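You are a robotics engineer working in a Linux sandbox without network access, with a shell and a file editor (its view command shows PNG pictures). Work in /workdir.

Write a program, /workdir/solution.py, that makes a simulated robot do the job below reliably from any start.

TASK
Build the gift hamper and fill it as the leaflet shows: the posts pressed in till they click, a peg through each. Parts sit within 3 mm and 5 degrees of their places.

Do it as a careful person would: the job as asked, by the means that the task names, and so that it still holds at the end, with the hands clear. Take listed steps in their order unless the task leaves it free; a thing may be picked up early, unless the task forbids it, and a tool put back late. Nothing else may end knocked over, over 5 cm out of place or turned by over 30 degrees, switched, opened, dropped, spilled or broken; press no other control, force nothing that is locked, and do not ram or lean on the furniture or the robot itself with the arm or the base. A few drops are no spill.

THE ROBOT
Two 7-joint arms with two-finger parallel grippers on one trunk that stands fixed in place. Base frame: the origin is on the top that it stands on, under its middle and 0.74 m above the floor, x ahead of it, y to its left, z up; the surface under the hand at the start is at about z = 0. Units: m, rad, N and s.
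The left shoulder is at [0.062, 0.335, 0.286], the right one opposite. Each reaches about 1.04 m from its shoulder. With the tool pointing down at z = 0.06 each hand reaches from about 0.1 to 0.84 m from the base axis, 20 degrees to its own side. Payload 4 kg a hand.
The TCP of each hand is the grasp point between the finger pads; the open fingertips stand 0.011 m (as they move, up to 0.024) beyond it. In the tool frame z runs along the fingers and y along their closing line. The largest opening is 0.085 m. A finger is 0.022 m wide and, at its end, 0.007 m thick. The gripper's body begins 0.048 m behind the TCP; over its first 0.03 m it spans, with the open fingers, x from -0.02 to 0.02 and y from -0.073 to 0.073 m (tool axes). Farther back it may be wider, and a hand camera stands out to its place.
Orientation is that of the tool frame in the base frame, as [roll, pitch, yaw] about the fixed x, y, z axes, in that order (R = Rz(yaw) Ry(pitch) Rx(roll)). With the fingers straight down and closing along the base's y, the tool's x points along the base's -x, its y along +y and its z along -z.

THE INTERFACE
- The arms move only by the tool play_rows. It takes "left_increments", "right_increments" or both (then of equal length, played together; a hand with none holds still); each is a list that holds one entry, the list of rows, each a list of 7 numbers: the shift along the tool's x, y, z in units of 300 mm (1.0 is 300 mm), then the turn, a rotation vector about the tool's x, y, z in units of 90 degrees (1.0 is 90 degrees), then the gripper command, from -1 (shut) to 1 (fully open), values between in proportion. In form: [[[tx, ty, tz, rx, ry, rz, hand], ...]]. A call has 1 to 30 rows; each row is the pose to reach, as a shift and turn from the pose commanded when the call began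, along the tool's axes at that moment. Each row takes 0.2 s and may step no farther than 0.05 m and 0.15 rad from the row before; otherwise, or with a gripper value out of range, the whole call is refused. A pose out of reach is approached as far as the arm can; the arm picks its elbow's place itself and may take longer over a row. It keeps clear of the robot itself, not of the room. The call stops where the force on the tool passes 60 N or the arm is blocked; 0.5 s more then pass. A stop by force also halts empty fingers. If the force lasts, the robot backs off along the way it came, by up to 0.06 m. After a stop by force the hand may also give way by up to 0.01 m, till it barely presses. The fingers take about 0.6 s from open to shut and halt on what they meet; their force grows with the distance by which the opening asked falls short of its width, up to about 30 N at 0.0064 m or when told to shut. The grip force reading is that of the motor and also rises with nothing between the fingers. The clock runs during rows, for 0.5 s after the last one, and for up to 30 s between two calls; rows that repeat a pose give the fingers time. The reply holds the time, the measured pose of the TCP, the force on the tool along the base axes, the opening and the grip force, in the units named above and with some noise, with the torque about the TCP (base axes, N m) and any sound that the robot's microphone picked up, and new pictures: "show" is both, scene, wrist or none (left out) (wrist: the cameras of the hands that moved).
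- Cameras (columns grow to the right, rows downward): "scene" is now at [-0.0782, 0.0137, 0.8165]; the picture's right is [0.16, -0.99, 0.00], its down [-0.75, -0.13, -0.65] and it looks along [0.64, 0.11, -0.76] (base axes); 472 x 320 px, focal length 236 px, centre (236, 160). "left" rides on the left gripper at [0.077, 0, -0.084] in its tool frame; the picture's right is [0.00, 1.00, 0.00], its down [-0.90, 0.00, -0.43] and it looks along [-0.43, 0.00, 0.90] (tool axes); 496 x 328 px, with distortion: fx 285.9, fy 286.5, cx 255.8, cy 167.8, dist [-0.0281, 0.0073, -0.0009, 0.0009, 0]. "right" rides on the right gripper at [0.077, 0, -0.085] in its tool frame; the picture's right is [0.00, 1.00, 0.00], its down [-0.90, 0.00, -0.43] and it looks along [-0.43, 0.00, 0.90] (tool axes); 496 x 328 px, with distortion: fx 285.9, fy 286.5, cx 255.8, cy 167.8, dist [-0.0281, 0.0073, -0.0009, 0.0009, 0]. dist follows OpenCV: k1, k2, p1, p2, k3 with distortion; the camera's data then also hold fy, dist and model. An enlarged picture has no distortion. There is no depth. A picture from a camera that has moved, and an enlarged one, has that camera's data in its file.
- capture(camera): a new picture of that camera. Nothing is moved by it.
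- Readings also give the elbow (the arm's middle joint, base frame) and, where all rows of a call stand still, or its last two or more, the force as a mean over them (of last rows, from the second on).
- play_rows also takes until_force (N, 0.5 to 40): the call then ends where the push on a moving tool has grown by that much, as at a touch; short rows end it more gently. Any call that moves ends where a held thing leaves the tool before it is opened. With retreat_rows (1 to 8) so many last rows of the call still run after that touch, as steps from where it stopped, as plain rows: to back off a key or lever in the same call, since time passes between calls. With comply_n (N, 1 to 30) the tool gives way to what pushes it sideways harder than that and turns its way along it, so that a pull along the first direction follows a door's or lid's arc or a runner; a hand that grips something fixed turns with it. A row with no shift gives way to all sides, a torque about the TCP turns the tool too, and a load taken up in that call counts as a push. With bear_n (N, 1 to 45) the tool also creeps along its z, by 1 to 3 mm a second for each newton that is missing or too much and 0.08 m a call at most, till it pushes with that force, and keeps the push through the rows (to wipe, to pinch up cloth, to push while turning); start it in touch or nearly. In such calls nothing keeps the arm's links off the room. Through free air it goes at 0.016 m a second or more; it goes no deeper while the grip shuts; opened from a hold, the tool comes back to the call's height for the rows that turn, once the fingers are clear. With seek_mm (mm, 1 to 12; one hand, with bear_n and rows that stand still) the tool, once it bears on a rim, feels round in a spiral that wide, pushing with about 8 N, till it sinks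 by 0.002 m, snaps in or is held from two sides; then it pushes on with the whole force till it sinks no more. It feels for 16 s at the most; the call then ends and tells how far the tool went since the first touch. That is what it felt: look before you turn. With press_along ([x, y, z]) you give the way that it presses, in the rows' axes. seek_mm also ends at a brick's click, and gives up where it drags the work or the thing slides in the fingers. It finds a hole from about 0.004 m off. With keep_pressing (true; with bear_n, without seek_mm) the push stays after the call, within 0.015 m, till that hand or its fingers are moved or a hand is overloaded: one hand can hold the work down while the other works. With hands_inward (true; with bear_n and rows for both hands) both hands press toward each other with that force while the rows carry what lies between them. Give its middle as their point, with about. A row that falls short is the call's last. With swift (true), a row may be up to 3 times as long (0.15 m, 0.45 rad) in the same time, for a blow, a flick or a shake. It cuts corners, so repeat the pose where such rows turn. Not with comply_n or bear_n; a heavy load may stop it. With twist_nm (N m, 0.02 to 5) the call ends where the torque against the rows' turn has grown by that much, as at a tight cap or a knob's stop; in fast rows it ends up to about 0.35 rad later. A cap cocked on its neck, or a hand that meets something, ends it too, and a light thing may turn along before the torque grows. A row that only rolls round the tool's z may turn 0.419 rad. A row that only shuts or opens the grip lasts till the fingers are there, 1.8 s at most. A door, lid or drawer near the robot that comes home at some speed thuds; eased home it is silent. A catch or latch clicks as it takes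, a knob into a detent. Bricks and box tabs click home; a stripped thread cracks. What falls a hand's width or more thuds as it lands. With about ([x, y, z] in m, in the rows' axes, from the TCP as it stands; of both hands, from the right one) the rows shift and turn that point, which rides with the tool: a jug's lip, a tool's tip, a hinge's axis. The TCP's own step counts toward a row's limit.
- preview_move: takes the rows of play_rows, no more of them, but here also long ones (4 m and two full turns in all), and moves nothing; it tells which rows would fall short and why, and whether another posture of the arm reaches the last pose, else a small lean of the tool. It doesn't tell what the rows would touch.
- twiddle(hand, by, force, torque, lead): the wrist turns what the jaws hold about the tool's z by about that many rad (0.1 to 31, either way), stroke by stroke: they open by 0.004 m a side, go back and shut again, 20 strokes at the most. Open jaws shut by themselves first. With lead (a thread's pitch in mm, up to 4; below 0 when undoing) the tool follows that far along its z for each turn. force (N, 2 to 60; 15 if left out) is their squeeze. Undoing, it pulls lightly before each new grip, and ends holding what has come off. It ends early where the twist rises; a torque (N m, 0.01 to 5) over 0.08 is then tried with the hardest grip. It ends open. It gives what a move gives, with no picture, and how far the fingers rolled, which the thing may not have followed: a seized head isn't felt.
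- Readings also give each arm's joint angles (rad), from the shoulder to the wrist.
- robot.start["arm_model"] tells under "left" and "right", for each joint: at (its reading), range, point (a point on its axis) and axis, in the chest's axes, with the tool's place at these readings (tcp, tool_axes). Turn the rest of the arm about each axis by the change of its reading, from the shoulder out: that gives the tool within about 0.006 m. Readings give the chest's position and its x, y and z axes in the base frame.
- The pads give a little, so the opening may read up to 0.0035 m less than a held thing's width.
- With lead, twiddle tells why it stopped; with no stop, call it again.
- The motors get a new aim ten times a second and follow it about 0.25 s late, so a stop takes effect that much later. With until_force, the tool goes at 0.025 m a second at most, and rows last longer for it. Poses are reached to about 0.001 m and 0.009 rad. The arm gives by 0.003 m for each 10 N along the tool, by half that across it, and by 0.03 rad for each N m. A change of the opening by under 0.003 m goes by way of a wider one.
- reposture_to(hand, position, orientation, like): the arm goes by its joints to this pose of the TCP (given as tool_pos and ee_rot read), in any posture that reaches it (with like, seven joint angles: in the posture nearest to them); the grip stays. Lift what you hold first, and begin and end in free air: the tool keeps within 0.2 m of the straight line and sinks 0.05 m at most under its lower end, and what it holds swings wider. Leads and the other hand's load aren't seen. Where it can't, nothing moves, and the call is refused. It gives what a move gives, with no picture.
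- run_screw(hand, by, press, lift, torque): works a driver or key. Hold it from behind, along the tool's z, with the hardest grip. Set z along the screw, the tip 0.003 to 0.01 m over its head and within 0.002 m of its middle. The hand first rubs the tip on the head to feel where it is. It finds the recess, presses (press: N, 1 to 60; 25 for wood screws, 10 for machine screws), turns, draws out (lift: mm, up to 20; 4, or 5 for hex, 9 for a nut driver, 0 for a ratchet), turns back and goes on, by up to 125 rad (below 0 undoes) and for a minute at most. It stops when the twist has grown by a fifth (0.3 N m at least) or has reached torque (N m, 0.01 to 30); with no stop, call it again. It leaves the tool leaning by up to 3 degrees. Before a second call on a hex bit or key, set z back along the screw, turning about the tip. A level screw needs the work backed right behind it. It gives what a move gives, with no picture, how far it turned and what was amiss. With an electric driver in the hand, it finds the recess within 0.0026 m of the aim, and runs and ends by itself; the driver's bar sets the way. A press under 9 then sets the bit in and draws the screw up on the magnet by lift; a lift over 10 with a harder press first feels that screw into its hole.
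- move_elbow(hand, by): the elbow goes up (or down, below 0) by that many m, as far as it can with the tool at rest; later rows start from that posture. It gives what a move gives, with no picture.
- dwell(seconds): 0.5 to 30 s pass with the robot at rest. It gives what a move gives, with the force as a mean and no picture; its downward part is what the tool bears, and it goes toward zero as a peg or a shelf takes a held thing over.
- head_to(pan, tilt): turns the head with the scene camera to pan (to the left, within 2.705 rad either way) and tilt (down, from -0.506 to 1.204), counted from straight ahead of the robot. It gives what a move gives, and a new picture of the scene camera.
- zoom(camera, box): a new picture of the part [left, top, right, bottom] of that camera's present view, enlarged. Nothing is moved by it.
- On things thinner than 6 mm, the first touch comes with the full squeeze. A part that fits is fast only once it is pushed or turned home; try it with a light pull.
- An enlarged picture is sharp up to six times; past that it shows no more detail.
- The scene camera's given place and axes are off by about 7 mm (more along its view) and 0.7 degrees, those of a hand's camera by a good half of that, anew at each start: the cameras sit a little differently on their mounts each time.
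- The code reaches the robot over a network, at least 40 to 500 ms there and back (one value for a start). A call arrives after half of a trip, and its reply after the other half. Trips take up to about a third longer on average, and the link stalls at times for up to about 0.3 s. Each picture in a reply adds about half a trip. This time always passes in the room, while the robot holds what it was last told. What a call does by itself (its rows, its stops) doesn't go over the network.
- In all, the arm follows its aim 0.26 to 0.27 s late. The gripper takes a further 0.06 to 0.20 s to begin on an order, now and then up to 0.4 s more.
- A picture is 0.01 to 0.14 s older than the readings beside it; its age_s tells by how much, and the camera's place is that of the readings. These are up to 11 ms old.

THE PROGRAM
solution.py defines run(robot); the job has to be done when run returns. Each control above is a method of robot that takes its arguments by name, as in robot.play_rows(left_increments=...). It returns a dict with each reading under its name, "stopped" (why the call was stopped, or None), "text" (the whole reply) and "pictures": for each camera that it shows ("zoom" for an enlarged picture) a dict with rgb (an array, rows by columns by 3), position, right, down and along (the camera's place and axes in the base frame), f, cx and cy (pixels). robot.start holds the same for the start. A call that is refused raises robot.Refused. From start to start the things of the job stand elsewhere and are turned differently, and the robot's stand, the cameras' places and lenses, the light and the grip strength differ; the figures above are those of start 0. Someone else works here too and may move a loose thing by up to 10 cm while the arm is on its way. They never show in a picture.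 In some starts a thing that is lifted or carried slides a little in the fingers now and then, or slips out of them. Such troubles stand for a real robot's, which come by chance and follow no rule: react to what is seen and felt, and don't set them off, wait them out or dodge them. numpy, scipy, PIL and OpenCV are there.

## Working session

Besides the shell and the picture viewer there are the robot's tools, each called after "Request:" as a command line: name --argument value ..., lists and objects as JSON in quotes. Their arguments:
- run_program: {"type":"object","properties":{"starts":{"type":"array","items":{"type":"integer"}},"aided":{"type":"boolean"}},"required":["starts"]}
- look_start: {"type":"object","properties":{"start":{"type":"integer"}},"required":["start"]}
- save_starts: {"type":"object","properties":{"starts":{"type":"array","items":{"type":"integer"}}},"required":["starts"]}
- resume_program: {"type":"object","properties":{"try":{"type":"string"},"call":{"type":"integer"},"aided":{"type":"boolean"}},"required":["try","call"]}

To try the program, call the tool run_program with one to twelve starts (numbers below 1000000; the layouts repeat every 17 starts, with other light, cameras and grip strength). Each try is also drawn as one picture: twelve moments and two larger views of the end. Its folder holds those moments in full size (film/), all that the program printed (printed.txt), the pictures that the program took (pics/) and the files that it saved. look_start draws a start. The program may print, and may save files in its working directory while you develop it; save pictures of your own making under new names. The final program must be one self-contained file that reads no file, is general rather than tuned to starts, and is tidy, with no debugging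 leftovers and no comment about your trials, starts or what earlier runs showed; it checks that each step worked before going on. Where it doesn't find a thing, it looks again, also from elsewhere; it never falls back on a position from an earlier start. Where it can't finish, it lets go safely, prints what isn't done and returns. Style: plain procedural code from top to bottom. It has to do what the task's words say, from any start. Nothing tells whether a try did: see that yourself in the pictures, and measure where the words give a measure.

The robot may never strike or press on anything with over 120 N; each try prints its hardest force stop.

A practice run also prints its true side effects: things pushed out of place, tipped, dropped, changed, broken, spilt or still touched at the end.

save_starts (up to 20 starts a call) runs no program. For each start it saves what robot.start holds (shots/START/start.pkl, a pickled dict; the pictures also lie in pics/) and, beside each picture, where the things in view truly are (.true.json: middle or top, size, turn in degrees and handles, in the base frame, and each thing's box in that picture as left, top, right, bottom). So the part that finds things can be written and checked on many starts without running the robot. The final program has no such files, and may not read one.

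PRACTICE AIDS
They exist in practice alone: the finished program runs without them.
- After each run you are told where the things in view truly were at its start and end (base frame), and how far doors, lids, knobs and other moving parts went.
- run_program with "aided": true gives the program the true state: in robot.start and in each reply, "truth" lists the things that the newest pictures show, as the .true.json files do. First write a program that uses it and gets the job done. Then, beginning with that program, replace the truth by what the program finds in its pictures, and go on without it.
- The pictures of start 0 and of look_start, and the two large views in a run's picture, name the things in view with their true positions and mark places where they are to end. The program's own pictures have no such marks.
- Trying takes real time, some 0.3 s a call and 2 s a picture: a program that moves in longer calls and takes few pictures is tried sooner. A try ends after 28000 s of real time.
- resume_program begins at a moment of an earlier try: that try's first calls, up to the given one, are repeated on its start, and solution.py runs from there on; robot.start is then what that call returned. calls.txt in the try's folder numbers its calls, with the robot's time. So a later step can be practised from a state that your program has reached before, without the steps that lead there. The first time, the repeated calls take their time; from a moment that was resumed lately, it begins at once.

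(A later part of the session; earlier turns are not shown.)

```bash
cd /workdir && cat src/65_plan.py src/68_steps.py
```

```text
# ---------------------------------------------------------------- choosing a grasp

HOVER = 0.06  # the hand comes and goes straight over this height
SPARE = 0.014  # the fingers are this much wider than the part when it goes from hand to hand
LEANS = (0, 0.12, -0.12, 0.25, -0.25, 0.45, -0.45)


def grasps(spots, width, spares, leans=LEANS, yaws=(0, np.pi), strain=4.0, best_lean=0.0):
    """Grasps in a part's frame. A spot is where the fingertips reach to (mm), with what it costs;
    the fingers close across each yaw, lean along it, and come open by each spare width."""
    found = []
    for (x, y, z, cost), yaw, lean, spare in itertools.product(spots, yaws, leans, spares):
        tips = pointing_down(np.array([x, y, z + 11 * abs(np.sin(lean))]) * MM, yaw, lean)
        found.append({"pose": tips @ pose((0, 0, -tip_length(width * MM))), "width": width * MM,
                      "opening": (width + spare) * MM,
                      "cost": cost + strain * abs(lean - best_lean) + 0.5 * (spare < spares[0])})
    return found


def tray_grasps(height):
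    return (grasps([(0, y, height - 20, 0) for y in (-59, 59)], 6, (20, 8), LEANS[:5])
            + grasps([(x, 0, height - 20, 1.5) for x in (-77, 77)], 6, (20, 8), LEANS[:5], (np.pi / 2, -np.pi / 2)))


def post_grasps():
    spots = [(x, 0, 1.2, abs(x - 20) / 40) for x in (-20, 0, 20, 42)]
    leans = (0.8, 0.65, 0.95, 0.5, 1.05, 0.35, 0, -0.35, -0.5)
    face_up = (grasps(spots, 34, (12, 5), leans, (np.pi,), 2.0, 0.8) + grasps(spots, 34, (12, 5), LEANS, (0,), 1.0, 3.0)
               + grasps([(80, 0, 1.2, 2.5)], 22, (12, 5), leans, (np.pi,), 2.0, 0.8))
    return face_up + [{**grasp, "pose": turned_over("post") @ grasp["pose"]} for grasp in face_up]


def pinches(piece, widest=50):
    """Grasps from all sides on a block of a part (mm)."""
    found = []
    for frame in [flat(0, 0, 0, yaw) @ rest for rest in RESTS for yaw in (0, np.pi / 2)]:
        (left, front, bottom), (right, back, top) = np.sort(apply(frame, piece), 0)
        if back - front < widest:
            reach = min(max(0, (right - left) / 2 - 11), 65)
            spots = [((left + right) / 2 + x, (front + back) / 2, max(bottom + 1, top - 17), 1 + abs(x) / 100)
                     for x in np.linspace(-reach, reach, 1 + 2 * min(2, round(reach / 20)))]
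            leans = (0, 0.4, -0.4, 0.8, -0.8)
            found += [{**grasp, "pose": inverse(frame) @ grasp["pose"]} for grasp in
                      grasps(spots, back - front, (14, 6), leans, strain=4 if top - bottom < 6 else 0.5)]
    return found


def wall_pinches(height):
    return sum((pinches(block(160, 6, 5, height, 0, 59 * side), 10) + pinches(block(6, 124, 5, height, 77 * side), 10)
                for side in (-1, 1)), [])


def jar_pinches():
    """Grasps across the jar's body and across its ends, from all round."""
    middles = [(pointing_down((0, 0, 15 * MM), 0, lean), 47.5) for lean in np.arange(16) * np.pi / 8]
    middles += [(pose((0, 0, 21 * MM), (side * np.pi / 2, 0, 0)), 42) for side in (-1, 1)]
    return [{"pose": middle @ pose((0, 0, 8 * MM - tip_length(width * MM))), "width": width * MM,
             "opening": (width + spare) * MM, "cost": 1 + 2 * (width < 45) + 0.5 * (spare < 14)}
            for middle, width in middles for spare in (14, 5)]


BAR_GRASPS = grasps([(0, 0, 15.5, 0), (-15, 0, 15.5, 1), (15, 0, 15.5, 1)], 43, (14, 5), LEANS[:5], strain=8)
JAR_GRASPS = grasps([(0, 0, 32, 0)], 40, (14, 5), LEANS[:5], (np.pi / 2, -np.pi / 2), 8)
GRASPS = {
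    "deep tray": tray_grasps(59),
    "shallow tray": tray_grasps(41),
    "long divider": grasps([(x, 0, 15, abs(x) / 20) for x in (0, -20, 20)], 4, (9,)),
    "short divider": grasps([(x, 0, 15, 0) for x in (-17, 17)], 4, (9,)),
    "plain divider": grasps([(x, 0, 11, abs(x) / 20) for x in (0, -20, 20)], 4, (9,)),
    "dark jar": JAR_GRASPS,
    "pale jar": JAR_GRASPS,
    "red bar": BAR_GRASPS,
    "green bar": BAR_GRASPS,
    "blue bar": BAR_GRASPS,
    "lid": grasps([(0, 0, 14, 0)], 18, (14,), LEANS[:5], np.arange(4) * np.pi / 2),
    "post": post_grasps(),
    "rail": grasps([(x, 0, 2, abs(x) / 30) for x in (0, -20, 20, -45, 45)], 34, (12, 5)),
    "peg": grasps([(x, 0, 1.2, 0) for x in (-20, 20)], 9, (12, 5)),
}
PINCHES = {  # for a part that has fallen, or that is hard to reach
    "deep tray": wall_pinches(59),
    "shallow tray": wall_pinches(41),
    "long divider": pinches(block(153, 4, 0, 30)),
    "short divider": pinches(block(117, 4, 0, 30)),
    "plain divider": pinches(block(117, 4, 0, 25)),
    **dict.fromkeys(("dark jar", "pale jar"), jar_pinches()),
    **dict.fromkeys(("red bar", "green bar", "blue bar"), pinches(block(104, 43, 0, 24))),
    "lid": pinches(block(160, 124, 0, 11.5))
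    + grasps([(0, 0, 14, 1)], 18, (14,), (0, 0.4, -0.4, 0.8, -0.8), np.arange(8) * np.pi / 4),
    "post": pinches(block(140, 34, 0, 12, -11)),
    "rail": pinches(block(150, 34, 0, 14)),
    "peg": pinches(block(39, 9, 0, 9)),
}


def turns_of(kind):
    """The ways to turn a part that leave it as it was."""
    spins = 16 if "jar" in kind else 1 if kind == "post" else 2
    rolls = 4 if kind == "peg" else 2 if kind in ("post", "rail", "plain divider") else 1
    return [about(middle_of(kind), (2 * np.pi * roll / rolls, 0, 0)) @ flat(0, 0, 0, 2 * np.pi * spin / spins)
            for roll in range(rolls) for spin in range(spins)]


def from_above(target):
    """Whether the fingers point down well enough, and close level, to set a part down."""
    return target[2, 2] < -0.3 and abs(target[2, 1]) < 0.15


def way_out(target):
    """The direction along the fingers' faces that is the most nearly upward."""
    return unit(UP - target[2, 1] * target[:3, 1])


def effort(hand, target, opening, obstacles):
    """What it costs to bring the tool down to this pose; infinite where that cannot be done."""
    if target[2, 2] > -0.3:
        return np.inf
    boxes, places = tool_boxes(opening), [moved(target, far * way_out(target)) for far in (0, 0.01, 0.03, HOVER)]
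    longest = max(stretch(hand, target), stretch(hand, places[-1]))
    if longest > REACH or lowest(target, boxes) < 0.5 * MM:
        return np.inf
    least = min(clearance(place, boxes, obstacles) for place in places)
    if least < 0.2 * MM:
        return np.inf
    postures = [reachable(hand, place) for place in (target, places[-1])]
    if any(angles is None for angles in postures):
        return np.inf
    return (400 * max(0, 0.003 - least) + 40 * max(0, longest - 0.7) + max(0, abs(postures[0][6]) - 2.2)
            + 2 * abs(target[2, 1]))


def swayed(grasp, sway):
    """The grasp with the hand swung sideways about the lower fingertip."""
    tips = pose((0, np.sign(sway) * grasp["opening"] / 2, tip_length(grasp["width"])))
    return grasp["pose"] @ tips @ pose(turn=(sway, 0, 0)) @ inverse(tips)


def best_pick(hand, kind, place, grasp, others, sways, turns=None):
    """The cheapest way to take a part with this grasp: its cost, the part's turn and the hand's pose on it."""
    best = np.inf, None, None
    for sway, turn in itertools.product(sways, turns or turns_of(kind)):
        if 15 * abs(sway) < best[0]:
            aim = swayed(grasp, sway)
            cost = 15 * abs(sway) + effort(hand, place @ turn @ aim, grasp["opening"], others + [(kind, place)])
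            best = min(best, (cost, turn, aim), key=lambda option: option[0])
    return best


def put_cost(hand, kind, goals, grasp, others):
    """The cost of bringing a part, so held, to each of these poses in turn, and of letting go at the last."""
    return max(effort(hand, goal @ grasp["pose"], grasp["width"] + RELEASE, others) for goal in goals)


def best_plan(kind, place, goals, others, sways=(0,), turns=None):
    """The cheapest hand and grasp that take a part from its place to the goals, or None."""
    best, limit = None, np.inf
    for grasp, hand in itertools.product(sorted(GRASPS[kind], key=lambda grasp: grasp["cost"]), HANDS):
        cost = grasp["cost"]
        if cost < limit:
            cost += put_cost(hand, kind, goals, grasp, others)
        if cost < limit:
            pick, turn, aim = best_pick(hand, kind, place, grasp, others, sways, turns)
            if cost + pick < limit:
                limit = cost + pick
                best = {**grasp, "hand": hand, "turn": turn, "aim": aim, "cost": limit}
    return best


def is_bare(kind, place):
    """Whether the last survey showed nothing strange under and round a part at this pose."""
    bare, frame = STATE["bare"]
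    bounds = apply(inverse(frame) @ place, SHAPES[kind]["corners"])
    low, high = np.int32([bounds.min(0) - 0.03, bounds.max(0) + 0.03] / np.float64(CELL))
    return bare[low[1]:high[1], low[0]:high[0]].mean() > 0.97


def free_spots(kind, place, others, rest=np.eye(4)):
    """Poses on the bare table, with this side down and with room round them, the nearest first."""
    rest = pose(-middle_of(kind, rest)) @ rest
    yaws = np.arange(4 if kind == "post" or rest[2, 2] < 0.9 else 1 if "jar" in kind else 2) * np.pi / 2
    spots = [flat(x, y, -underside(kind, rest), yaw) @ rest
             for x in (0.5, 0.57, 0.64, 0.71) for y in np.arange(-0.3, 0.6, 0.06) for yaw in yaws]
    spots = [spot for spot in spots if is_bare(kind, spot) and clearance(spot, SHAPES[kind]["boxes"], others) > 0.03]
    return sorted(spots, key=lambda spot: apart(spot, place)[0] + 2 * abs(spot[0, 3] - 0.57))


def cheapest(options, count):
    return sorted((option for option in options if option["cost"] < np.inf), key=lambda option: option["cost"])[:count]


def all_picks(kind, place, others):
    """The plans that take the part up at all, the cheapest first."""
    sways = (0, 0.06, -0.06) if "divider" in kind else (0, 0.08, -0.08, 0.16, -0.16, 0.24, -0.24)
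    return cheapest([{**grasp, "hand": hand, "turn": turn, "aim": aim, "cost": grasp["cost"] + cost}
                     for grasp in GRASPS[kind] + PINCHES[kind] for hand in HANDS
                     for cost, turn, aim in [best_pick(hand, kind, place, grasp, others, sways)]], None)


def best_detour(kind, place, picks, goals, others, limit):
    """A spot on the table from which the part goes to its goals better, and the pick that brings it there."""
    best = None, None
    picks = [pick for pick in picks if any(from_above(spin @ pick["pose"]) for spin in turns_of(kind))][:16]
    puts = cheapest([{**grasp, "hand": hand, "cost": grasp["cost"] + put_cost(hand, kind, goals, grasp, others)}
                     for grasp in GRASPS[kind] for hand in HANDS], 12)
    for spot in free_spots(kind, place, others) if picks and puts else ():
        if picks[0]["cost"] / 2 + puts[0]["cost"] + 0.2 > limit:
            break
        second = min(put["cost"] + best_pick(put["hand"], kind, spot, put, others, (0,))[0]
                     if put["cost"] < limit else np.inf for put in puts)
        for pick, spin in itertools.product(picks, turns_of(kind)):
            if pick["cost"] / 2 + second < limit and from_above(spin @ pick["pose"]):
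                cost = (pick["cost"] + put_cost(pick["hand"], kind, [spot @ spin], pick, others)) / 2 + second
                if cost < limit:
                    limit, best = cost, (spot @ spin, pick)
    return best


def meeting_place(holds, others):
    """A pose of the part in the air at which both hands, coming from their own sides, have these holds on it."""
    wrists = [apply(holds[hand], (0, 0, -WRIST)) for hand in HANDS]
    middle, across = sum(holds[hand][:3, 3] for hand in HANDS) / 2, unit(wrists[0] - wrists[1])
    ahead = unit(np.cross(across, sum(wrists) / 2 - middle + 0.1 * MM))
    frame = pose(middle, Rotation.from_matrix(np.c_[ahead, across, np.cross(ahead, across)]).as_rotvec())
    best, least = None, np.inf
    for (x, y), roll in itertools.product(((0.58, -0.1), (0.58, 0), (0.65, -0.05)), np.arange(-3, 5) * np.pi / 4):
        for height in (0.16, 0.22, 0.28):
            place = pose((x, y, height), (0, -roll, 0)) @ inverse(frame)
            targets = [(hand, place @ holds[hand] @ pose((0, 0, -back))) for hand in HANDS for back in (0, HOVER)]
            boxes = tool_boxes(0.06)
            if all(lowest(target, boxes) > 0.08 and clearance(target, boxes, others) > 0.04 for _, target in targets):
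                postures = [reachable(hand, target) for hand, target in targets]
                if all(angles is not None for angles in postures):
                    strain = height + np.abs(np.array(postures)[:, 4:] - (0, 1.1, 0)).max(0) @ (0.1, 0.2, 0.05)
                    best, least = (place, strain) if strain < least else (best, least)
                    break
    return best


def best_exchange(kind, picks, others):
    """A pick, where in the air the other hand then takes the part over, and its plan for that; or None."""
    options = []
    for pick, grasp, turn in itertools.product(picks[:30], GRASPS[kind], turns_of(kind)):
        boxes = tool_boxes(pick["width"] + SPARE), tool_boxes(grasp["width"] + SPARE)
        gaps = (gap(pick["pose"] @ pose((0, 0, -back)), boxes[0], turn @ grasp["pose"] @ pose((0, 0, -ahead)), boxes[1])
                for back, ahead in ((0, 0), (0.025, 0), (0, 0.025), (0.05, 0), (0, 0.05)))
        least = next(gaps)
        if least > 0.005 and min(gaps) > 0.005:
            options.append({"cost": pick["cost"] + grasp["cost"] + 150 * max(0, 0.02 - least), "pick": pick,
                            "plan": {**grasp, "hand": other_hand(pick["hand"]), "turn": turn, "aim": grasp["pose"],
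                                     "opening": grasp["width"] + SPARE}})
    for option in cheapest(options, 60):
        pick, plan = option["pick"], option["plan"]
        place = meeting_place({pick["hand"]: pick["pose"], plan["hand"]: plan["turn"] @ plan["pose"]}, others)
        if place is not None:
            return pick, place, plan
    return None


# ---------------------------------------------------------------- the leaflet

RELEASE = 0.004  # the fingers open by this much to let go
RECESS, DEEP_FLOOR, DEEP_RIM, SHALLOW_FLOOR, SHALLOW_RIM, SHOULDER = 11, 20, 70, 74, 106, 156  # heights in the hamper


def step(kind, mate, x, y, z, way, turn=np.eye(4), drop=0.0, along=-UP):
    """A part, what it goes into, its seat in the plinth's frame, how far it slides to get there and
    along what, and how far above the seat it has to be let go."""
    return {"kind": kind, "mate": mate, "seat": flat(x * MM, y * MM, z * MM) @ turn, "way": way * MM,
            "drop": drop * MM, "along": np.array(along, float)}


ACROSS = flat(0, 0, 0, np.pi / 2)
UPRIGHT = pose((6 * MM, 0, 93 * MM), (0, -np.pi / 2, 0))
STEPS = [
    step("deep tray", "plinth", 0, 0, RECESS, 5),
    step("long divider", "deep tray", 0, 0, DEEP_FLOOR, 50),
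    step("short divider", "deep tray", 0, 0, DEEP_FLOOR, 50, ACROSS),
    step("pale jar", "deep tray", -37.5, 28.5, DEEP_FLOOR, 50),
    step("dark jar", "deep tray", 37.5, 28.5, DEEP_FLOOR, 50),
    step("dark jar", "deep tray", -37.5, -28.5, DEEP_FLOOR, 50),
    step("pale jar", "deep tray", 37.5, -28.5, DEEP_FLOOR, 50),
    step("shallow tray", "deep tray", 0, 0, DEEP_RIM - 5, 5),
    step("plain divider", "shallow tray", -25.3, 0, SHALLOW_FLOOR, 32, ACROSS),
    step("plain divider", "shallow tray", 25.3, 0, SHALLOW_FLOOR, 32, ACROSS),
    step("red bar", "shallow tray", -50.7, 0, SHALLOW_FLOOR, 32, ACROSS, drop=17.5),
    step("green bar", "shallow tray", 0, 0, SHALLOW_FLOOR, 32, ACROSS, drop=11.5),
    step("blue bar", "shallow tray", 50.7, 0, SHALLOW_FLOOR, 32, ACROSS, drop=17.5),
    step("lid", "shallow tray", 0, 0, SHALLOW_RIM - 5, 5),
    step("post", "plinth", -POST_X, 0, 4, 12, UPRIGHT),
    step("post", "plinth", POST_X, 0, 4, 12, UPRIGHT),
    step("rail", "post", 0, 0, SHOULDER, 34),
    step("peg", "post", -POST_X, 0, SHOULDER + 14.7, 31, along=(1, 0, 0)),
    step("peg", "post", POST_X, 0, SHOULDER + 14.7, 31, along=(-1, 0, 0)),
]
```

```bash
cd /workdir && cat src/70_sight.py
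```

```text
# ---------------------------------------------------------------- keeping track of the parts

LARGE = ("plinth", "deep tray", "shallow tray", "lid", "rack", "rail", "post", "red bar", "green bar", "blue bar")
SMALL = ("dark jar", "pale jar", "peg")
OUTSIDE = ("plinth", "deep tray", "shallow tray", "lid", "post", "rail")  # what shows of the hamper
LOOKOUTS = ([("right", pointing_down((0.58, y, 0.34), 0, 0.38)) for y in (0.0, -0.28)]
            + [("left", pointing_down((0.58, y, 0.34), 0, 0.38)) for y in (0.52, 0.26)],
            [("right", pointing_down((0.6, y, 0.25), 0, 0.25)) for y in (-0.38, -0.14)]
            + [("left", pointing_down((0.6, y, 0.25), 0, 0.25)) for y in (0.6, 0.38, 0.12)])


def first_survey(robot):
    """Looks the table over, finds the parts, and finds how the cameras sit on the hands."""
    find_stands(as_view("scene", robot.start["pictures"]["scene"]))
    views = []
    for hand, place in LOOKOUTS[0][2], LOOKOUTS[0][0]:
        repose(robot, hand, place)
    for hand, place in LOOKOUTS[0]:
        follow(robot, hand, line(tool(hand), place) + [place])
        views.append(look(robot, hand))
    for view in views[::2]:
        read_mat(view)
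        seat_camera(view)
    detect(views, LARGE)
    found = [part for part in STATE["parts"] if part["pose"] is not None and part["kind"] in LARGE]
    for part, place in zip(found, fit_mounts([(part["kind"], part["pose"]) for part in found], views)):
        part["pose"] = place
    detect(views, SMALL)
    detect_dividers(views)
    map_bare_table(views)
    STATE["working"] = "left"


def map_bare_table(views):
    """Notes where the table shows only its mat or things that are known."""
    layers = [np.maximum(share(view, "mat"), 1 - unexplained({**view, "blockers": []}, scenery())) for view in views]
    plans, frames = zip(*(plan_view(view, layer, 0, BENCH.mean(0), 0, 0.65) for view, layer in zip(views, layers)))
    STATE["bare"] = np.max(plans, 0) > 0.4, frames[0]


def survey(robot, lookouts):
    """Looks the table over again: forgets what is no longer there, and seeks what is missing."""
    views = []
    for hand, place in lookouts:
        travel(robot, hand, place)
        set_opening(robot, hand, FULL_OPENING)
        views.append(look(robot, hand))
    for part in STATE["parts"]:
        if part["pose"] is not None and not part["built"] and part["kind"] != "stand":
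            kind, place, others = part["kind"], part["pose"], scenery(part)
            if not lies_flat(kind, place):
                lose(part, place)
            elif any(visible(kind, place, view, others) > 0.5 for view in views):
                place, merit = judge(kind, place, views, others)
                part["pose"] = place if merit > 0.15 else None
    if built():
        find_hamper(views)
    detect(views, LARGE)
    detect(views, SMALL)
    detect_dividers(views)
    for part in STATE["parts"] if built() else ():
        if part["pose"] is None:
            hunt(robot, part, views)
    map_bare_table(views)


def vantages(hand, point, distance):
    """The poses that the hand can take to see the point from above and from round about."""
    way = point - STATE[hand]["points"][1]
    found = []
    for lean, sway in ((0.45, 0), (0.8, 0.35), (0.1, 0), (0.7, -0.45), (0.3, 0.45), (1.0, 0), (0.4, -0.3), (0.65, 0)):
        turn = pointing_down((0, 0, 0), 0.5 * np.arctan2(way[1], way[0]), lean) @ pose(turn=(sway, 0, 0))
        camera = turn @ STATE[hand]["mount"]
        place = moved(turn, point - distance * camera[:3, 2] - camera[:3, 3])
        if reachable(hand, place) is not None and clearance(place, tool_boxes(FULL_OPENING), scenery()) > 0.025:
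            found.append(place)
    return found


def look_round(robot, point, distance, count, *things):
    """Pictures of the point from several sides; those that show the hamper are made to agree on it."""
    options = [(hand, vantages(hand, point, distance + more)[:count])
               for more in (0, 0.05) for hand in (STATE["working"], other_hand(STATE["working"]))]
    hand, places = max(options, key=lambda option: len(option[1]))
    views = []
    for place in places:
        travel(robot, hand, place)
        set_opening(robot, hand, FULL_OPENING)
        views.append(look(robot, hand, *things))
    if len(views) < 2:
        raise Setback("no arm can look there")
    for number, view in enumerate(view for view in views if visible("hamper", hamper(), view) > 0.6):
        place, support = fit_hamper([view], 0.002)
        if support > 0.5 and number:
            view["tool"] = hamper() @ inverse(place) @ view["tool"]
        elif support > 0.5:
            put_hamper(place)
    return views


def hunt(robot, part, views):
    """Seeks a part that may lie anyhow: where the survey's pictures hint at it, and where it was lost."""
    kind, least = part["kind"], 0.1
    hints = [] if part["lost at"] is None else [part["lost at"]]
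    guess, merit = locate(kind, views, BENCH, scenery(), hints)
    spots = [middle_of(kind, guess)] * bool(merit > 0.04)
    for lost_at in [middle_of(kind, hint) * (1, 1, 0.5) for hint in hints]:
        spots += [lost_at] * all(norm((spot - lost_at)[:2]) > 0.06 for spot in spots)
    for spot in spots:
        close = look_round(robot, spot, 0.27, 4)
        place, merit = locate(kind, close, spot[:2] + [[-0.12], [0.12]], scenery(part), hints + [guess])
        place, support = fit(kind, place, close, (0.001, 0.001, 0.001, 0.015, 0.015, 0.015), scenery(part))
        if merit > least and support > 0.4:
            part["pose"], least = settle(kind, place, close), merit
        if least > 0.25:
            break


def seen_well(kind, place, support, view, others):
    return support > 0.55 or support > 0.35 and colour_match(kind, place, view, others) > 0.4


def sight(robot, hand, part, spread):
    """Measures a loose part anew; it counts as missing if it is not there."""
    kind, place, others = part["kind"], part["pose"], scenery(part)
    view = look(robot, hand, (kind, place))
    free = 0 if lies_flat(kind, place) else np.array((0, 0, 0.001, 0.015, 0.015, 0))
    place, support = fit(kind, place, [view], np.add(level(spread, 10 * spread), free), others)
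    if not seen_well(kind, place, support, view, others):
        if part["doubted"] or not lies_flat(kind, part["pose"]):
            lose(part, part["pose"])
        part.update(pose=None, doubted=True)
        raise Setback(f"the {kind} is not where it was")
    part["pose"] = place


def fit_simply(kind, place, view, spreads, others, frame=None):
    """The fit with the narrowest of the spreads, unless a wider one explains the picture clearly better."""
    best = None, -1, False
    for spread in spreads:
        found, support = fit(kind, place, [view], spread, others, frame)
        if support > best[1] + 0.07:
            best = found, support, spread is not spreads[0]
    return best


def sight_load(robot, hand):
    """Measures how the part lies in the fingers; returns the picture, with the part masked."""
    view, kind = look(robot, hand), STATE[hand]["held"]["kind"]
    bare = {**view, "blockers": view["blockers"][:1]}
    pads = view["tool"] @ pose((0, 0, tip_length(reading(hand, "opening")) - 0.007))
    swing_of = 0.5 if "divider" in kind else 15  # a divider is seen on edge, which hides its swing
    spreads = [(0.0007, 0.0004, 0.0004, 0.004, 0.005, 0.004)] + [
        (slide, 0.0004, slide, 0.008, swing_of * slide, 0.006) for slide in (0.002, 0.006)]
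    place, support, slid = fit_simply(kind, view["tool"] @ STATE[hand]["settled"], bare, spreads, scenery(), pads)
    if not seen_well(kind, place, support, bare, []):
        raise Setback(f"the {kind} does not lie in the fingers as it should")
    STATE[hand]["in hand"] = inverse(view["tool"]) @ place
    if slid:
        STATE[hand]["settled"] = STATE[hand]["in hand"]
    view["blockers"] = blockers(hand, view["tool"])
    view["clear"] = cv2.erode(unexplained(view, []), np.ones((7, 7)))
    return view


def built(*kinds):
    return [part for part in STATE["parts"] if part["built"] and (part["kind"] in kinds or not kinds)]


def hamper():
    return built("plinth")[0]["pose"]


def put_hamper(place):
    for part in built():
        part["pose"] = place @ part["seat"]


def add_to_hamper(part, seat):
    """Notes the part as built in, and draws the hamper's shape anew."""
    part.update(built=True, seat=seat)
    put_hamper(hamper())
    pieces = [(SHAPES[piece["kind"]], piece["seat"]) for piece in built(*OUTSIDE)]
    boxes = np.concatenate([np.sort(apply(at, model["boxes"]), 1) for model, at in pieces])
    SHAPES["hamper"] = {"boxes": boxes, "corners": corners(boxes.min((0, 1)), boxes.max((0, 1))),
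                        **{key: np.concatenate([apply(at, model[key]) for model, at in pieces])
                           for key in ("points", "skin")},
                        **{key: np.concatenate([model[key] @ at[:3, :3].T for model, at in pieces])
                           for key in ("tangents", "outward")}}


def level_hamper():
    return flat(*hamper()[:2, 3], 0, yaw_of(hamper()))


def find_hamper(views):
    """Seeks the hamper round its last place, if it is no longer there."""
    view = max(views, key=lambda view: visible("hamper", hamper(), view) - apart(view["tool"], hamper())[0])
    others = scenery(*built(*OUTSIDE))
    place, support = fit("hamper", level_hamper(), [view], level(0.004, 0.03), others)
    if support < 0.6:
        shifts = np.linspace(-0.1, 0.1, 9)
        starts = [moved(level_hamper(), (x, y, 0)) @ flat(0, 0, 0, yaw)
                  for x in shifts for y in shifts for yaw in (-0.25, 0, 0.25)]
        fits = [fit("hamper", start, [view], level(0.01, 0.09)) for start in starts if visible("hamper", start, view) > 0.6]
        place, support = max(fits + [(place, support)], key=lambda result: result[1])
    if support > 0.45:
        put_hamper(place)


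def fit_hamper(views, spread):
    return fit("hamper", level_hamper(), views, (spread, spread, 0.0005, 0.002, 0.002, 6 * spread), scenery(*built(*OUTSIDE)))


def sight_hamper(views, spread):
    """Measures the hamper anew as a whole."""
    place, support = fit_hamper(views, spread)
    if support < 0.55:
        raise Setback("the hamper is not where it was")
    put_hamper(place)


def overview(robot, hand, target):
    """A picture of the hamper from over a pose of the hand, or as little turned from it as the arm allows."""
    for turn in (0, 0.5, -0.5, 1, -1, np.pi / 2, -np.pi / 2, np.pi):
        place = hamper() @ flat(0, 0, 0, turn) @ inverse(hamper()) @ target @ pose((0.025, 0, 0))
        place = lifted(hand, place, max(target[2, 3] + 0.1, 0.2))
        if reachable(hand, place) is not None and clearance(place, tool_boxes(FULL_OPENING), scenery()) > 0.01:
            travel(robot, hand, place)
            set_opening(robot, hand, FULL_OPENING)
            return look(robot, hand, ("hamper", hamper()), ("hamper", raised(hamper(), 0.06)))
    raise Setback("the arm cannot look at the hamper")


def sight_seat(views, job):
    """Where the step's part has to go, by the very parts that it goes into."""
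    mates = built(job["mate"])
    if job["kind"] == "peg":
        mates = [min(mates, key=lambda mate: apart(mate["seat"], job["seat"])[0])]
    spread = (0.0007, 0.0007, 0.0004, 0.001, 0.001, 0.005)
    places = [fit(mate["kind"], mate["pose"], views, spread, scenery(mate))[0] for mate in mates]
    if job["kind"] == "rail":
        first, second = (apply(place, POST_TOP) for place in places)
        way = (second - first) * np.sign((second - first) @ hamper()[:3, 0])
        return flat(*(first + second)[:2] / 2, (hamper() @ job["seat"])[2, 3], np.arctan2(way[1], way[0]))
    return places[0] @ inverse(mates[0]["seat"]) @ job["seat"]


def miss_of(part, job):
    """How far the part's farthest corner is from its place; a part that looks alike when turned is turned to suit."""
    seat, bounds = hamper() @ job["seat"], SHAPES[part["kind"]]["corners"]
    part["pose"] = min((part["pose"] @ turn for turn in turns_of(part["kind"])), key=lambda place: apart(place, seat)[1])
    if "jar" in part["kind"]:
        bounds = bounds * UP
    return norm(apply(part["pose"], bounds) - apply(seat, bounds), 1).max()


def sight_seated(robot, part, job):
    """Measures, from two sides, a part that was let go in its seat."""
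    kind, bounds = part["kind"], SHAPES[part["kind"]]["corners"]
    middle = middle_of(kind, hamper() @ job["seat"])
    views = look_round(robot, middle, 0.24, 2, ("hamper", hamper()), (kind, part["pose"]))
    sight_hamper(views, 0.001)
    seat, others = hamper() @ job["seat"], scenery(part)
    place, support = fit(kind, seat, views, (0.0015, 0.0015, 0.0003, 0.002, 0.002, 0.01), others)
    for start in seat, part["pose"]:
        amiss, backing = fit(kind, start, views[::-1], (0.002, 0.002, 0.003, 0.03, 0.03, 0.02), others)
        if backing > support + 0.07 and (apply(amiss, bounds) - apply(seat, bounds))[:, 2].min() > -0.0015:
            place, support = amiss, backing
    if not seen_well(kind, place, support, views[0], others):
        lose(part, part["pose"])
        raise Setback(f"the {kind} is not seen in its place")
    part["pose"] = place
```

```bash
cd /workdir && cat src/80_handle.py src/90_main.py
```

```text
# ---------------------------------------------------------------- taking and putting down

def line_up(robot, hand, target, points, tolerance, way=UP):
    """Moves to the target till these points of the tool's frame are in their places, seen along the way."""
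    for attempt in range(10):
        shift_to(robot, hand, between(tool(hand), target, 0.7 if attempt else 1))
        miss = norm(np.cross(apply(tool(hand), points) - apply(target, points), way), 1).max()
        if miss < tolerance * (1 + attempt / 6):
            break


def feel(robot, hand, shift, force, step=0.002):
    """Moves by the shift, gently, till it meets this force; tells whether it did."""
    rows = line(tool(hand), moved(tool(hand), shift), max(step, norm(shift) / 28))
    return bool(play(robot, hand, rows, until_force=force)["stopped"])


def seek(robot, hand, way, width=2):
    """Feels round on a rim till the held part sinks in."""
    along = (tool(hand)[:3, :3].T @ way).tolist()
    play(robot, hand, [tool(hand)] * 3, bear_n=8, press_along=along, seek_mm=width)


def grip(robot, part, plan):
    """Comes up to the part, measuring it on the way, and shuts the fingers on it."""
    hand, kind = plan["hand"], part["kind"]
    part["pose"] = part["pose"] @ plan["turn"]
    aim = part["pose"] @ plan["aim"]
    out = -aim[:3, 2] if STATE[other_hand(hand)]["held"] else way_out(aim)
    tips = apply(aim, (0, 0, tip_length(plan["width"])))
    depth = min(0.03, ((apply(part["pose"], SHAPES[kind]["corners"]) - tips) @ out).max() + 0.011)
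    set_opening(robot, hand, plan["opening"])
    travel(robot, hand, moved(aim, HOVER * out))
    sight(robot, hand, part, 0.004)
    shift_to(robot, hand, moved(part["pose"] @ plan["aim"], depth * out))
    sight(robot, hand, part, 0.0015)
    aim = part["pose"] @ plan["aim"]
    line_up(robot, hand, moved(aim, depth * out), [(0, 0, 0.02), (0.04, 0, 0.02)], 0.0007, out)
    if feel(robot, hand, (aim - tool(hand))[:3, 3] @ out * out, 5, 0.003):
        if (tool(hand) - aim)[:3, 3] @ out > 0.003:
            give_up_grip(robot, part, plan, out, f"the fingers met something before the {kind}")
        shift_to(robot, hand, moved(tool(hand), 0.0008 * out))
    set_opening(robot, hand, 0.0)
    if not -0.004 < reading(hand, "opening") - plan["width"] < 0.004 or reading(hand, "opening") < 0.002:
        give_up_grip(robot, part, plan, out, f"the fingers did not close on the {kind}")
    in_hand = inverse(plan["pose"])
    in_hand[[0, 2], 3] += (inverse(tool(hand)) @ aim)[[0, 2], 3]
    STATE[hand].update({"held": part, "in hand": in_hand, "settled": in_hand, "planned": in_hand, "width": plan["width"]})


def give_up_grip(robot, part, plan, out, reason):
    """Opens the fingers and draws them back; the part may not lie as it seemed to."""
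    set_opening(robot, plan["hand"], plan["opening"])
    shift_to(robot, plan["hand"], moved(part["pose"] @ plan["aim"], HOVER * out))
    lose(part, part["pose"])
    raise Setback(reason)


def take(robot, part, plan):
    """Grips the part, lifts it and measures it in the hand."""
    hand = plan["hand"]
    grip(robot, part, plan)
    low, top = raised(tool(hand), 0.02), lifted(hand, tool(hand), tool(hand)[2, 3] + HOVER)
    follow(robot, hand, line(tool(hand), low, 0.007) + line(low, top, 0.015) + [top])
    sight_load(robot, hand)


def hand_over(robot, giver, place, plan):
    """Holds the part at this place in the air for the other hand, which takes it over by its plan."""
    part = STATE[giver]["held"]
    travel(robot, giver, holding_at(giver, place))
    sight_load(robot, giver)
    part["pose"] = load_pose(giver)
    grip(robot, part, plan)
    STATE[giver]["held"], STATE["working"] = None, giver
    set_opening(robot, giver, STATE[giver]["width"] + SPARE)
    shift_to(robot, giver, tool(giver) @ pose((0, 0, -HOVER)))
    sight_load(robot, plan["hand"])


def let_go(robot, hand):
    """Opens the fingers a little and draws the hand up and away."""
    part = STATE[hand]["held"]
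    part["pose"], STATE[hand]["held"] = load_pose(hand), None
    set_opening(robot, hand, STATE[hand]["width"] + RELEASE)
    low, top = raised(tool(hand), 0.02), lifted(hand, tool(hand), tool(hand)[2, 3] + HOVER)
    follow(robot, hand, line(tool(hand), low, 0.01) + line(low, top, 0.02))


def set_down(robot, hand, spot):
    """Puts the held part down on the table."""
    part = STATE[hand]["held"]
    travel(robot, hand, raised(holding_at(hand, spot), 0.04))
    try:
        sight_load(robot, hand)
        height = 0.011
    except Setback:
        height = 0.04
    shift_to(robot, hand, raised(holding_at(hand, spot), height))
    feel(robot, hand, -(height + 0.004) * UP, 3, 0.0015)
    let_go(robot, hand)
    part["pose"] = moved(spot, (part["pose"] - spot)[:3, 3] * (1, 1, 0))


def put_aside(robot, hand):
    """Sets the held part down on a free spot: upright, if the hand's hold allows that."""
    kind, others = STATE[hand]["held"]["kind"], scenery()
    grasp = {"pose": inverse(STATE[hand]["in hand"]), "width": STATE[hand]["width"]}
    for rest in RESTS:
        turns = [turn for turn in turns_of(kind) if from_above(rest @ turn @ grasp["pose"])]
        for spot, turn in itertools.product(free_spots(kind, load_pose(hand), others, rest) if turns else (), turns):
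            if put_cost(hand, kind, [raised(spot @ turn, 0.002)], grasp, others) < 1.5:
                return set_down(robot, hand, spot @ turn)
    raise Setback(f"there is no room to put the {kind} down")


# ---------------------------------------------------------------- seating

def goals_of(job):
    """The poses through which the part is led at the end, in the base frame."""
    seat, way = raised(hamper() @ job["seat"], job["drop"]), hamper()[:3, :3] @ job["along"]
    return [seat] if job["along"][2] else [moved(seat, -way * part * job["way"]) for part in (1, 0.5, 0)]


def aim_at_seat(robot, hand, job, views):
    """Brings the held part just before its seat; returns the seat's pose."""
    kind, way = job["kind"], hamper()[:3, :3] @ job["along"]
    before = pose(-way * (job["way"] + (0.007 if "divider" in kind else 0.0015)))
    for move, height in ((travel, 0.035), (shift_to, 0.003)):
        if np.any(np.array(apart(STATE[hand]["in hand"], STATE[hand]["planned"])) > (0.004, 0.06)):
            grasp = {"pose": inverse(STATE[hand]["in hand"]), "width": STATE[hand]["width"]}
            if put_cost(hand, kind, [raised(goal, 0.001) for goal in goals_of(job)], grasp, scenery()) == np.inf:
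                raise Setback(f"the {kind} has slid too far in the fingers")
        move(robot, hand, raised(holding_at(hand, before @ hamper() @ job["seat"]), height))
        views = views + [sight_load(robot, hand)]
    sight_hamper(views, 0.001)
    seat = sight_seat(views, job)
    points = apply(STATE[hand]["in hand"], SHAPES[kind]["corners"])
    tolerance = 0.0007 if "jar" in kind or "bar" in kind or kind == "peg" else 0.0004
    line_up(robot, hand, holding_at(hand, before @ seat), points, tolerance, way)
    return seat


def way_left(hand, job, seat):
    """How far the held part still is from where it is to be let go."""
    return (seat - load_pose(hand))[:3, 3] @ hamper()[:3, :3] @ job["along"] - job["drop"]


def enter(robot, hand, job, seat, may_seek):
    """Pushes the held part a little way past the rim; tells whether it went in."""
    way, rim = hamper()[:3, :3] @ job["along"], job["way"] - job["drop"]
    feel(robot, hand, way * (way_left(hand, job, seat) - rim + 0.0035), 3, 0.001)
    early = way_left(hand, job, seat) - rim
    if early > -0.0015 and may_seek:
        seek(robot, hand, way)
    if way_left(hand, job, seat) - rim < min(early, 0) - 0.0015 or early < -0.0015:
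        return True
    if 0.001 < early < 0.012:  # met so soon, the part has slid down in the fingers
        STATE[hand]["settled"] = inverse(tool(hand)) @ moved(load_pose(hand), early * way)
    return False


def square_up(robot, hand, job, seat):
    """Presses a divider on the rim beside its grooves, which levels it in the fingers and tells its height."""
    shift_to(robot, hand, moved(tool(hand), 0.008 * seat[:3, 1]))
    if not feel(robot, hand, -0.014 * UP, 7, 0.0007):
        raise Setback("the divider did not meet the rim")
    place = load_pose(hand)
    on_rim = flat(*place[:2, 3], seat[2, 3] + job["way"], yaw_of(place))
    STATE[hand]["in hand"] = STATE[hand]["settled"] = inverse(tool(hand)) @ on_rim
    shift_to(robot, hand, raised(tool(hand), 0.002))


def thread(robot, hand, job, seat):
    """Tries a divider on its grooves, too lightly to swing it in the fingers, till both its ends go in freely."""
    square_up(robot, hand, job, seat)
    points = apply(STATE[hand]["in hand"], SHAPES[job["kind"]]["corners"])
    for x, y, yaw in ((0, 0, 0), (0, 0, 0), (-0.5, 0, 0), (0.5, 0, 0), (0, -0.5, 0), (0, 0.5, 0), (0, 0, -7), (0, 0, 7)):
        line_up(robot, hand, holding_at(hand, seat @ flat(x * MM, y * MM, job["way"] + 0.001, yaw / 1000)), points, 0.0003)
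        feel(robot, hand, (job["way"] - way_left(hand, job, seat) - 0.003) * UP, 1.5, 0.0003)
        if way_left(hand, job, seat) < job["way"] - 0.002:
            return True
    return False


def push_home(robot, hand, job, seat):
    """Pushes the held part on till it is in its seat or is stopped."""
    kind, way = job["kind"], hamper()[:3, :3] @ job["along"]
    beyond = 0 if job["drop"] or kind == "peg" else 0.0015
    for attempt in range(4 if kind in ("peg", "rail", "post") else 1):
        if attempt % 2:
            seek(robot, hand, way)
        feel(robot, hand, way * (way_left(hand, job, seat) + beyond), 3.5 if "divider" in kind else 6)
        if way_left(hand, job, seat) < (0.004 if kind == "post" else 0.0015):
            break


def seat_part(robot, hand, job, views):
    """Brings the held part into its seat and lets go; tells whether it was felt to get all the way."""
    kind, way = job["kind"], hamper()[:3, :3] @ job["along"]
    for attempt in range(5):
        seat = aim_at_seat(robot, hand, job, views)
        start = tool(hand)
        if thread(robot, hand, job, seat) if "divider" in kind else enter(robot, hand, job, seat, attempt > 1):
            push_home(robot, hand, job, seat)
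            # Drawn back, a divider that has caught in its grooves would lift the tray.
            if way_left(hand, job, seat) < (0.006 if kind == "post" else 0.01) or "divider" in kind:
                break
        elif attempt > 2 and job["way"] < 0.01:
            break  # a tray or the lid is safe on the rim, and can be taken from there afresh
        shift_to(robot, hand, moved(tool(hand), way * ((start - tool(hand))[:3, 3] @ way - 0.008)))
    else:
        raise Setback(f"the {kind} did not go in")
    if kind == "post" and not STATE["clicked"]:
        feel(robot, hand, way * 0.01, 28, 0.001)
    home = way_left(hand, job, seat) < 0.0015
    let_go(robot, hand)
    return home


def press_on(robot, point, yaws, force, travel_most):
    """Presses down on a point with the shut fingertips, by so far at most; returns the height that they got to."""
    options = [(effort(hand, raised(target, 0.008), 0.0, scenery()) + 3 * lean, hand, target)
               for hand in HANDS for yaw in yaws for lean in (0, 0.15, 0.3)
               for target in [pointing_down(point, yaw, lean) @ pose((0, 0, -tip_length(0.0)))]]
    cost, hand, target = min(options, key=lambda option: option[0])
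    if cost == np.inf:
        raise Setback("no hand can press there")
    set_opening(robot, hand, 0.0)
    travel(robot, hand, raised(target, 0.03))
    line_up(robot, hand, raised(target, 0.008), [(0, 0, 0.02)], 0.0008)
    feel(robot, hand, -0.008 * UP - travel_most * UP, force, 0.001)
    reached = point[2] + (tool(hand) - target)[2, 3]
    shift_to(robot, hand, raised(target, 0.03))
    return reached


def press_down(robot, part, job):
    """Presses a divider or the rail down, toward the end that is higher."""
    seat, slope = hamper() @ job["seat"], part["pose"][2, 0]
    point = SHAPES[part["kind"]]["corners"].max(0) * UP + (np.clip(slope * 0.8, -0.035, 0.035), 0, 0)
    above = max(0, (apply(part["pose"], point) - apply(seat, point))[2])
    part["pose"] = raised(seat, above)
    reached = press_on(robot, apply(part["pose"], point), yaw_of(seat) + np.array([0, np.pi]), 10, above + 0.002)
    part["pose"] = raised(seat, max(0, reached - apply(seat, point)[2]))


def centre_peg(robot, part, job):
    """Grips a peg that is in its hole once more, and slides it to the middle."""
    seat, way = hamper() @ job["seat"], hamper()[:3, 0]
    plan = best_plan("peg", part["pose"], [part["pose"], seat], scenery(part), turns=[np.eye(4)])
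    if plan is None:
        raise Setback("the peg cannot be gripped again")
    grip(robot, part, plan)
    feel(robot, plan["hand"], way * ((seat - load_pose(plan["hand"]))[:3, 3] @ way), 15, 0.001)
    let_go(robot, plan["hand"])


def click_home(robot, part, job):
    """Presses on the post's top, unless it has clicked already."""
    if not STATE["clicked"]:
        reached = press_on(robot, apply(part["pose"], POST_TOP), yaw_of(hamper()) + np.arange(4) * np.pi / 2, 35, 0.016)
        if not STATE["clicked"] and reached > apply(job["seat"], POST_TOP)[2] + 0.001:
            raise Setback("the post did not click home")


# ---------------------------------------------------------------- the job

TRIES = 6


def loose(kind):
    return [part for part in STATE["parts"] if part["kind"] == kind and not part["built"] and part["pose"] is not None]


def choose(robot, job):
    """A part for the step and the plan to take it by. If that helps, it is first set down elsewhere on the table;
    if it lies so that no hand can set it upright, it goes from hand to hand for that."""
    kind, goals = job["kind"], goals_of(job)
    sways = (0, 0.04, -0.04, 0.08, -0.08) if "divider" in kind else (0,)
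    for attempt in range(3):
        parts = [part for part in loose(kind) if not lies_flat(kind, part["pose"])] or loose(kind)
        if not parts:
            raise Setback(f"no {kind} was found")
        plans = [(part, best_plan(kind, part["pose"], goals, scenery(part), sways)) for part in parts]
        part, plan = min(plans, key=lambda option: option[1]["cost"] if option[1] else 99 + option[0]["pose"][0, 3])
        if plan and (plan["cost"] < (4 if "divider" in kind else 2) or attempt):
            return part, plan
        picks = all_picks(kind, part["pose"], scenery(part))
        spot, pick = best_detour(kind, part["pose"], picks, goals, scenery(part), plan["cost"] - 1 if plan else 20)
        if pick:
            take(robot, part, pick)
            set_down(robot, pick["hand"], spot)
        elif plan:
            return part, plan
        else:
            turn_upright(robot, part, picks)
    raise Setback(f"no way was found to bring the {kind} to its place")


def turn_upright(robot, part, picks):
    """Takes the part up, passes it to the other hand, and sets it upright on the table."""
    exchange = best_exchange(part["kind"], picks, scenery(part))
    if exchange is None:
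        raise Setback(f"no way was found to take the {part['kind']}")
    pick, place, plan = exchange
    take(robot, part, pick)
    hand_over(robot, pick["hand"], place, plan)
    put_aside(robot, plan["hand"])


def in_place(part, job):
    return miss_of(part, job) < (0.0018 if job["kind"] == "peg" else 0.004 if "bar" in job["kind"] else 0.003)


def part_way_in(part, job):
    """Whether the part is in its place, or has entered it and needs only to be pushed on."""
    if in_place(part, job):
        return True
    bounds = SHAPES[part["kind"]]["corners"]
    offsets = apply(inverse(hamper()) @ part["pose"], bounds) - apply(job["seat"], bounds)
    return (any(word in part["kind"] for word in ("divider", "post", "rail", "peg"))
            and norm(np.cross(offsets, job["along"]), 1).max() < 0.004
            and np.abs(offsets @ job["along"]).max() < job["way"] - 0.001)


def fetch_and_seat(robot, job):
    """Brings a part into the step's seat; returns it, and whether it was felt to get all the way."""
    part, plan = choose(robot, job)
    views = [overview(robot, plan["hand"], goals_of(job)[0] @ plan["pose"])]
    sight_hamper(views, 0.003)
    take(robot, part, plan)
    return part, seat_part(robot, plan["hand"], job, views)


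def do_step(robot, job):
    """Seats the step's part, and checks that it sits in its place."""
    kind, STATE["clicked"] = job["kind"], False
    there = [part for part in loose(kind) if part_way_in(part, job) and not part.pop("stuck", False)]
    part, home = (there[0], in_place(there[0], job)) if there else fetch_and_seat(robot, job)
    for attempt in range(4):
        if not home and ("divider" in kind or kind == "rail"):
            press_down(robot, part, job)
        elif attempt and kind == "peg":
            centre_peg(robot, part, job)
        elif attempt:
            break
        sight_seated(robot, part, job)
        if not part_way_in(part, job):
            break
        if kind == "post":
            click_home(robot, part, job)
        home = kind == "post" or in_place(part, job)
        if home:
            return add_to_hamper(part, job["seat"])
    part["stuck"] = kind != "peg"
    raise Setback(f"the {kind} does not sit in its place")


def recover(robot, attempt):
    """Empties the hands and looks the table over again, each time from other places."""
    for hand in HANDS:
        if STATE[hand]["held"]:
            put_aside(robot, hand)
    survey(robot, LOOKOUTS[attempt % 2])


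def begin(robot):
    """Finds the parts and takes the plinth as the hamper's base."""
    read_arms(robot.start)
    take_reply(robot.start)
    read_cameras(robot.start)
    STATE["parts"] = [new_part(kind) for kind in ["plinth", "rack"] + [job["kind"] for job in STEPS]]
    first_survey(robot)
    if missing_parts():
        survey(robot, LOOKOUTS[1])
    plinth = STATE["parts"][0]
    if plinth["pose"] is None:
        raise Setback("the plinth was not found")
    if plinth["pose"][:2, 0] @ (-1, 1) < 0:
        plinth["pose"] = plinth["pose"] @ flat(0, 0, 0, np.pi)
    add_to_hamper(plinth, np.eye(4))


def persist(robot, job):
    """Tries a step till it has worked; tells whether it has."""
    for attempt in range(TRIES):
        try:
            if attempt:
                recover(robot, attempt - 1)
            do_step(robot, job)
            return True
        except (Setback, robot.Refused) as setback:
            print(f"Setback with the {job['kind']}: {setback}.")
    return False


def withdraw(robot):
    """Puts down what the hands still hold, and takes them away from the work."""
    for hand in HANDS:
        try:
            if STATE[hand]["held"]:
                put_aside(robot, hand)
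            if STATE["working"] == hand:
                travel(robot, hand, PARKED[hand])
        except (Setback, robot.Refused) as setback:
            print(f"The {hand} hand could not withdraw: {setback}.")


def run(robot):
    STATE["working"] = None
    to_do = list(STEPS)
    try:
        begin(robot)
        while to_do and persist(robot, to_do[0]):
            to_do.pop(0)
    except (Setback, robot.Refused) as setback:
        print(f"The work could not begin: {setback}.")
    withdraw(robot)
    print("Not done: " + ", ".join(job["kind"] for job in to_do) + "." if to_do else "The hamper is built and filled.")
```

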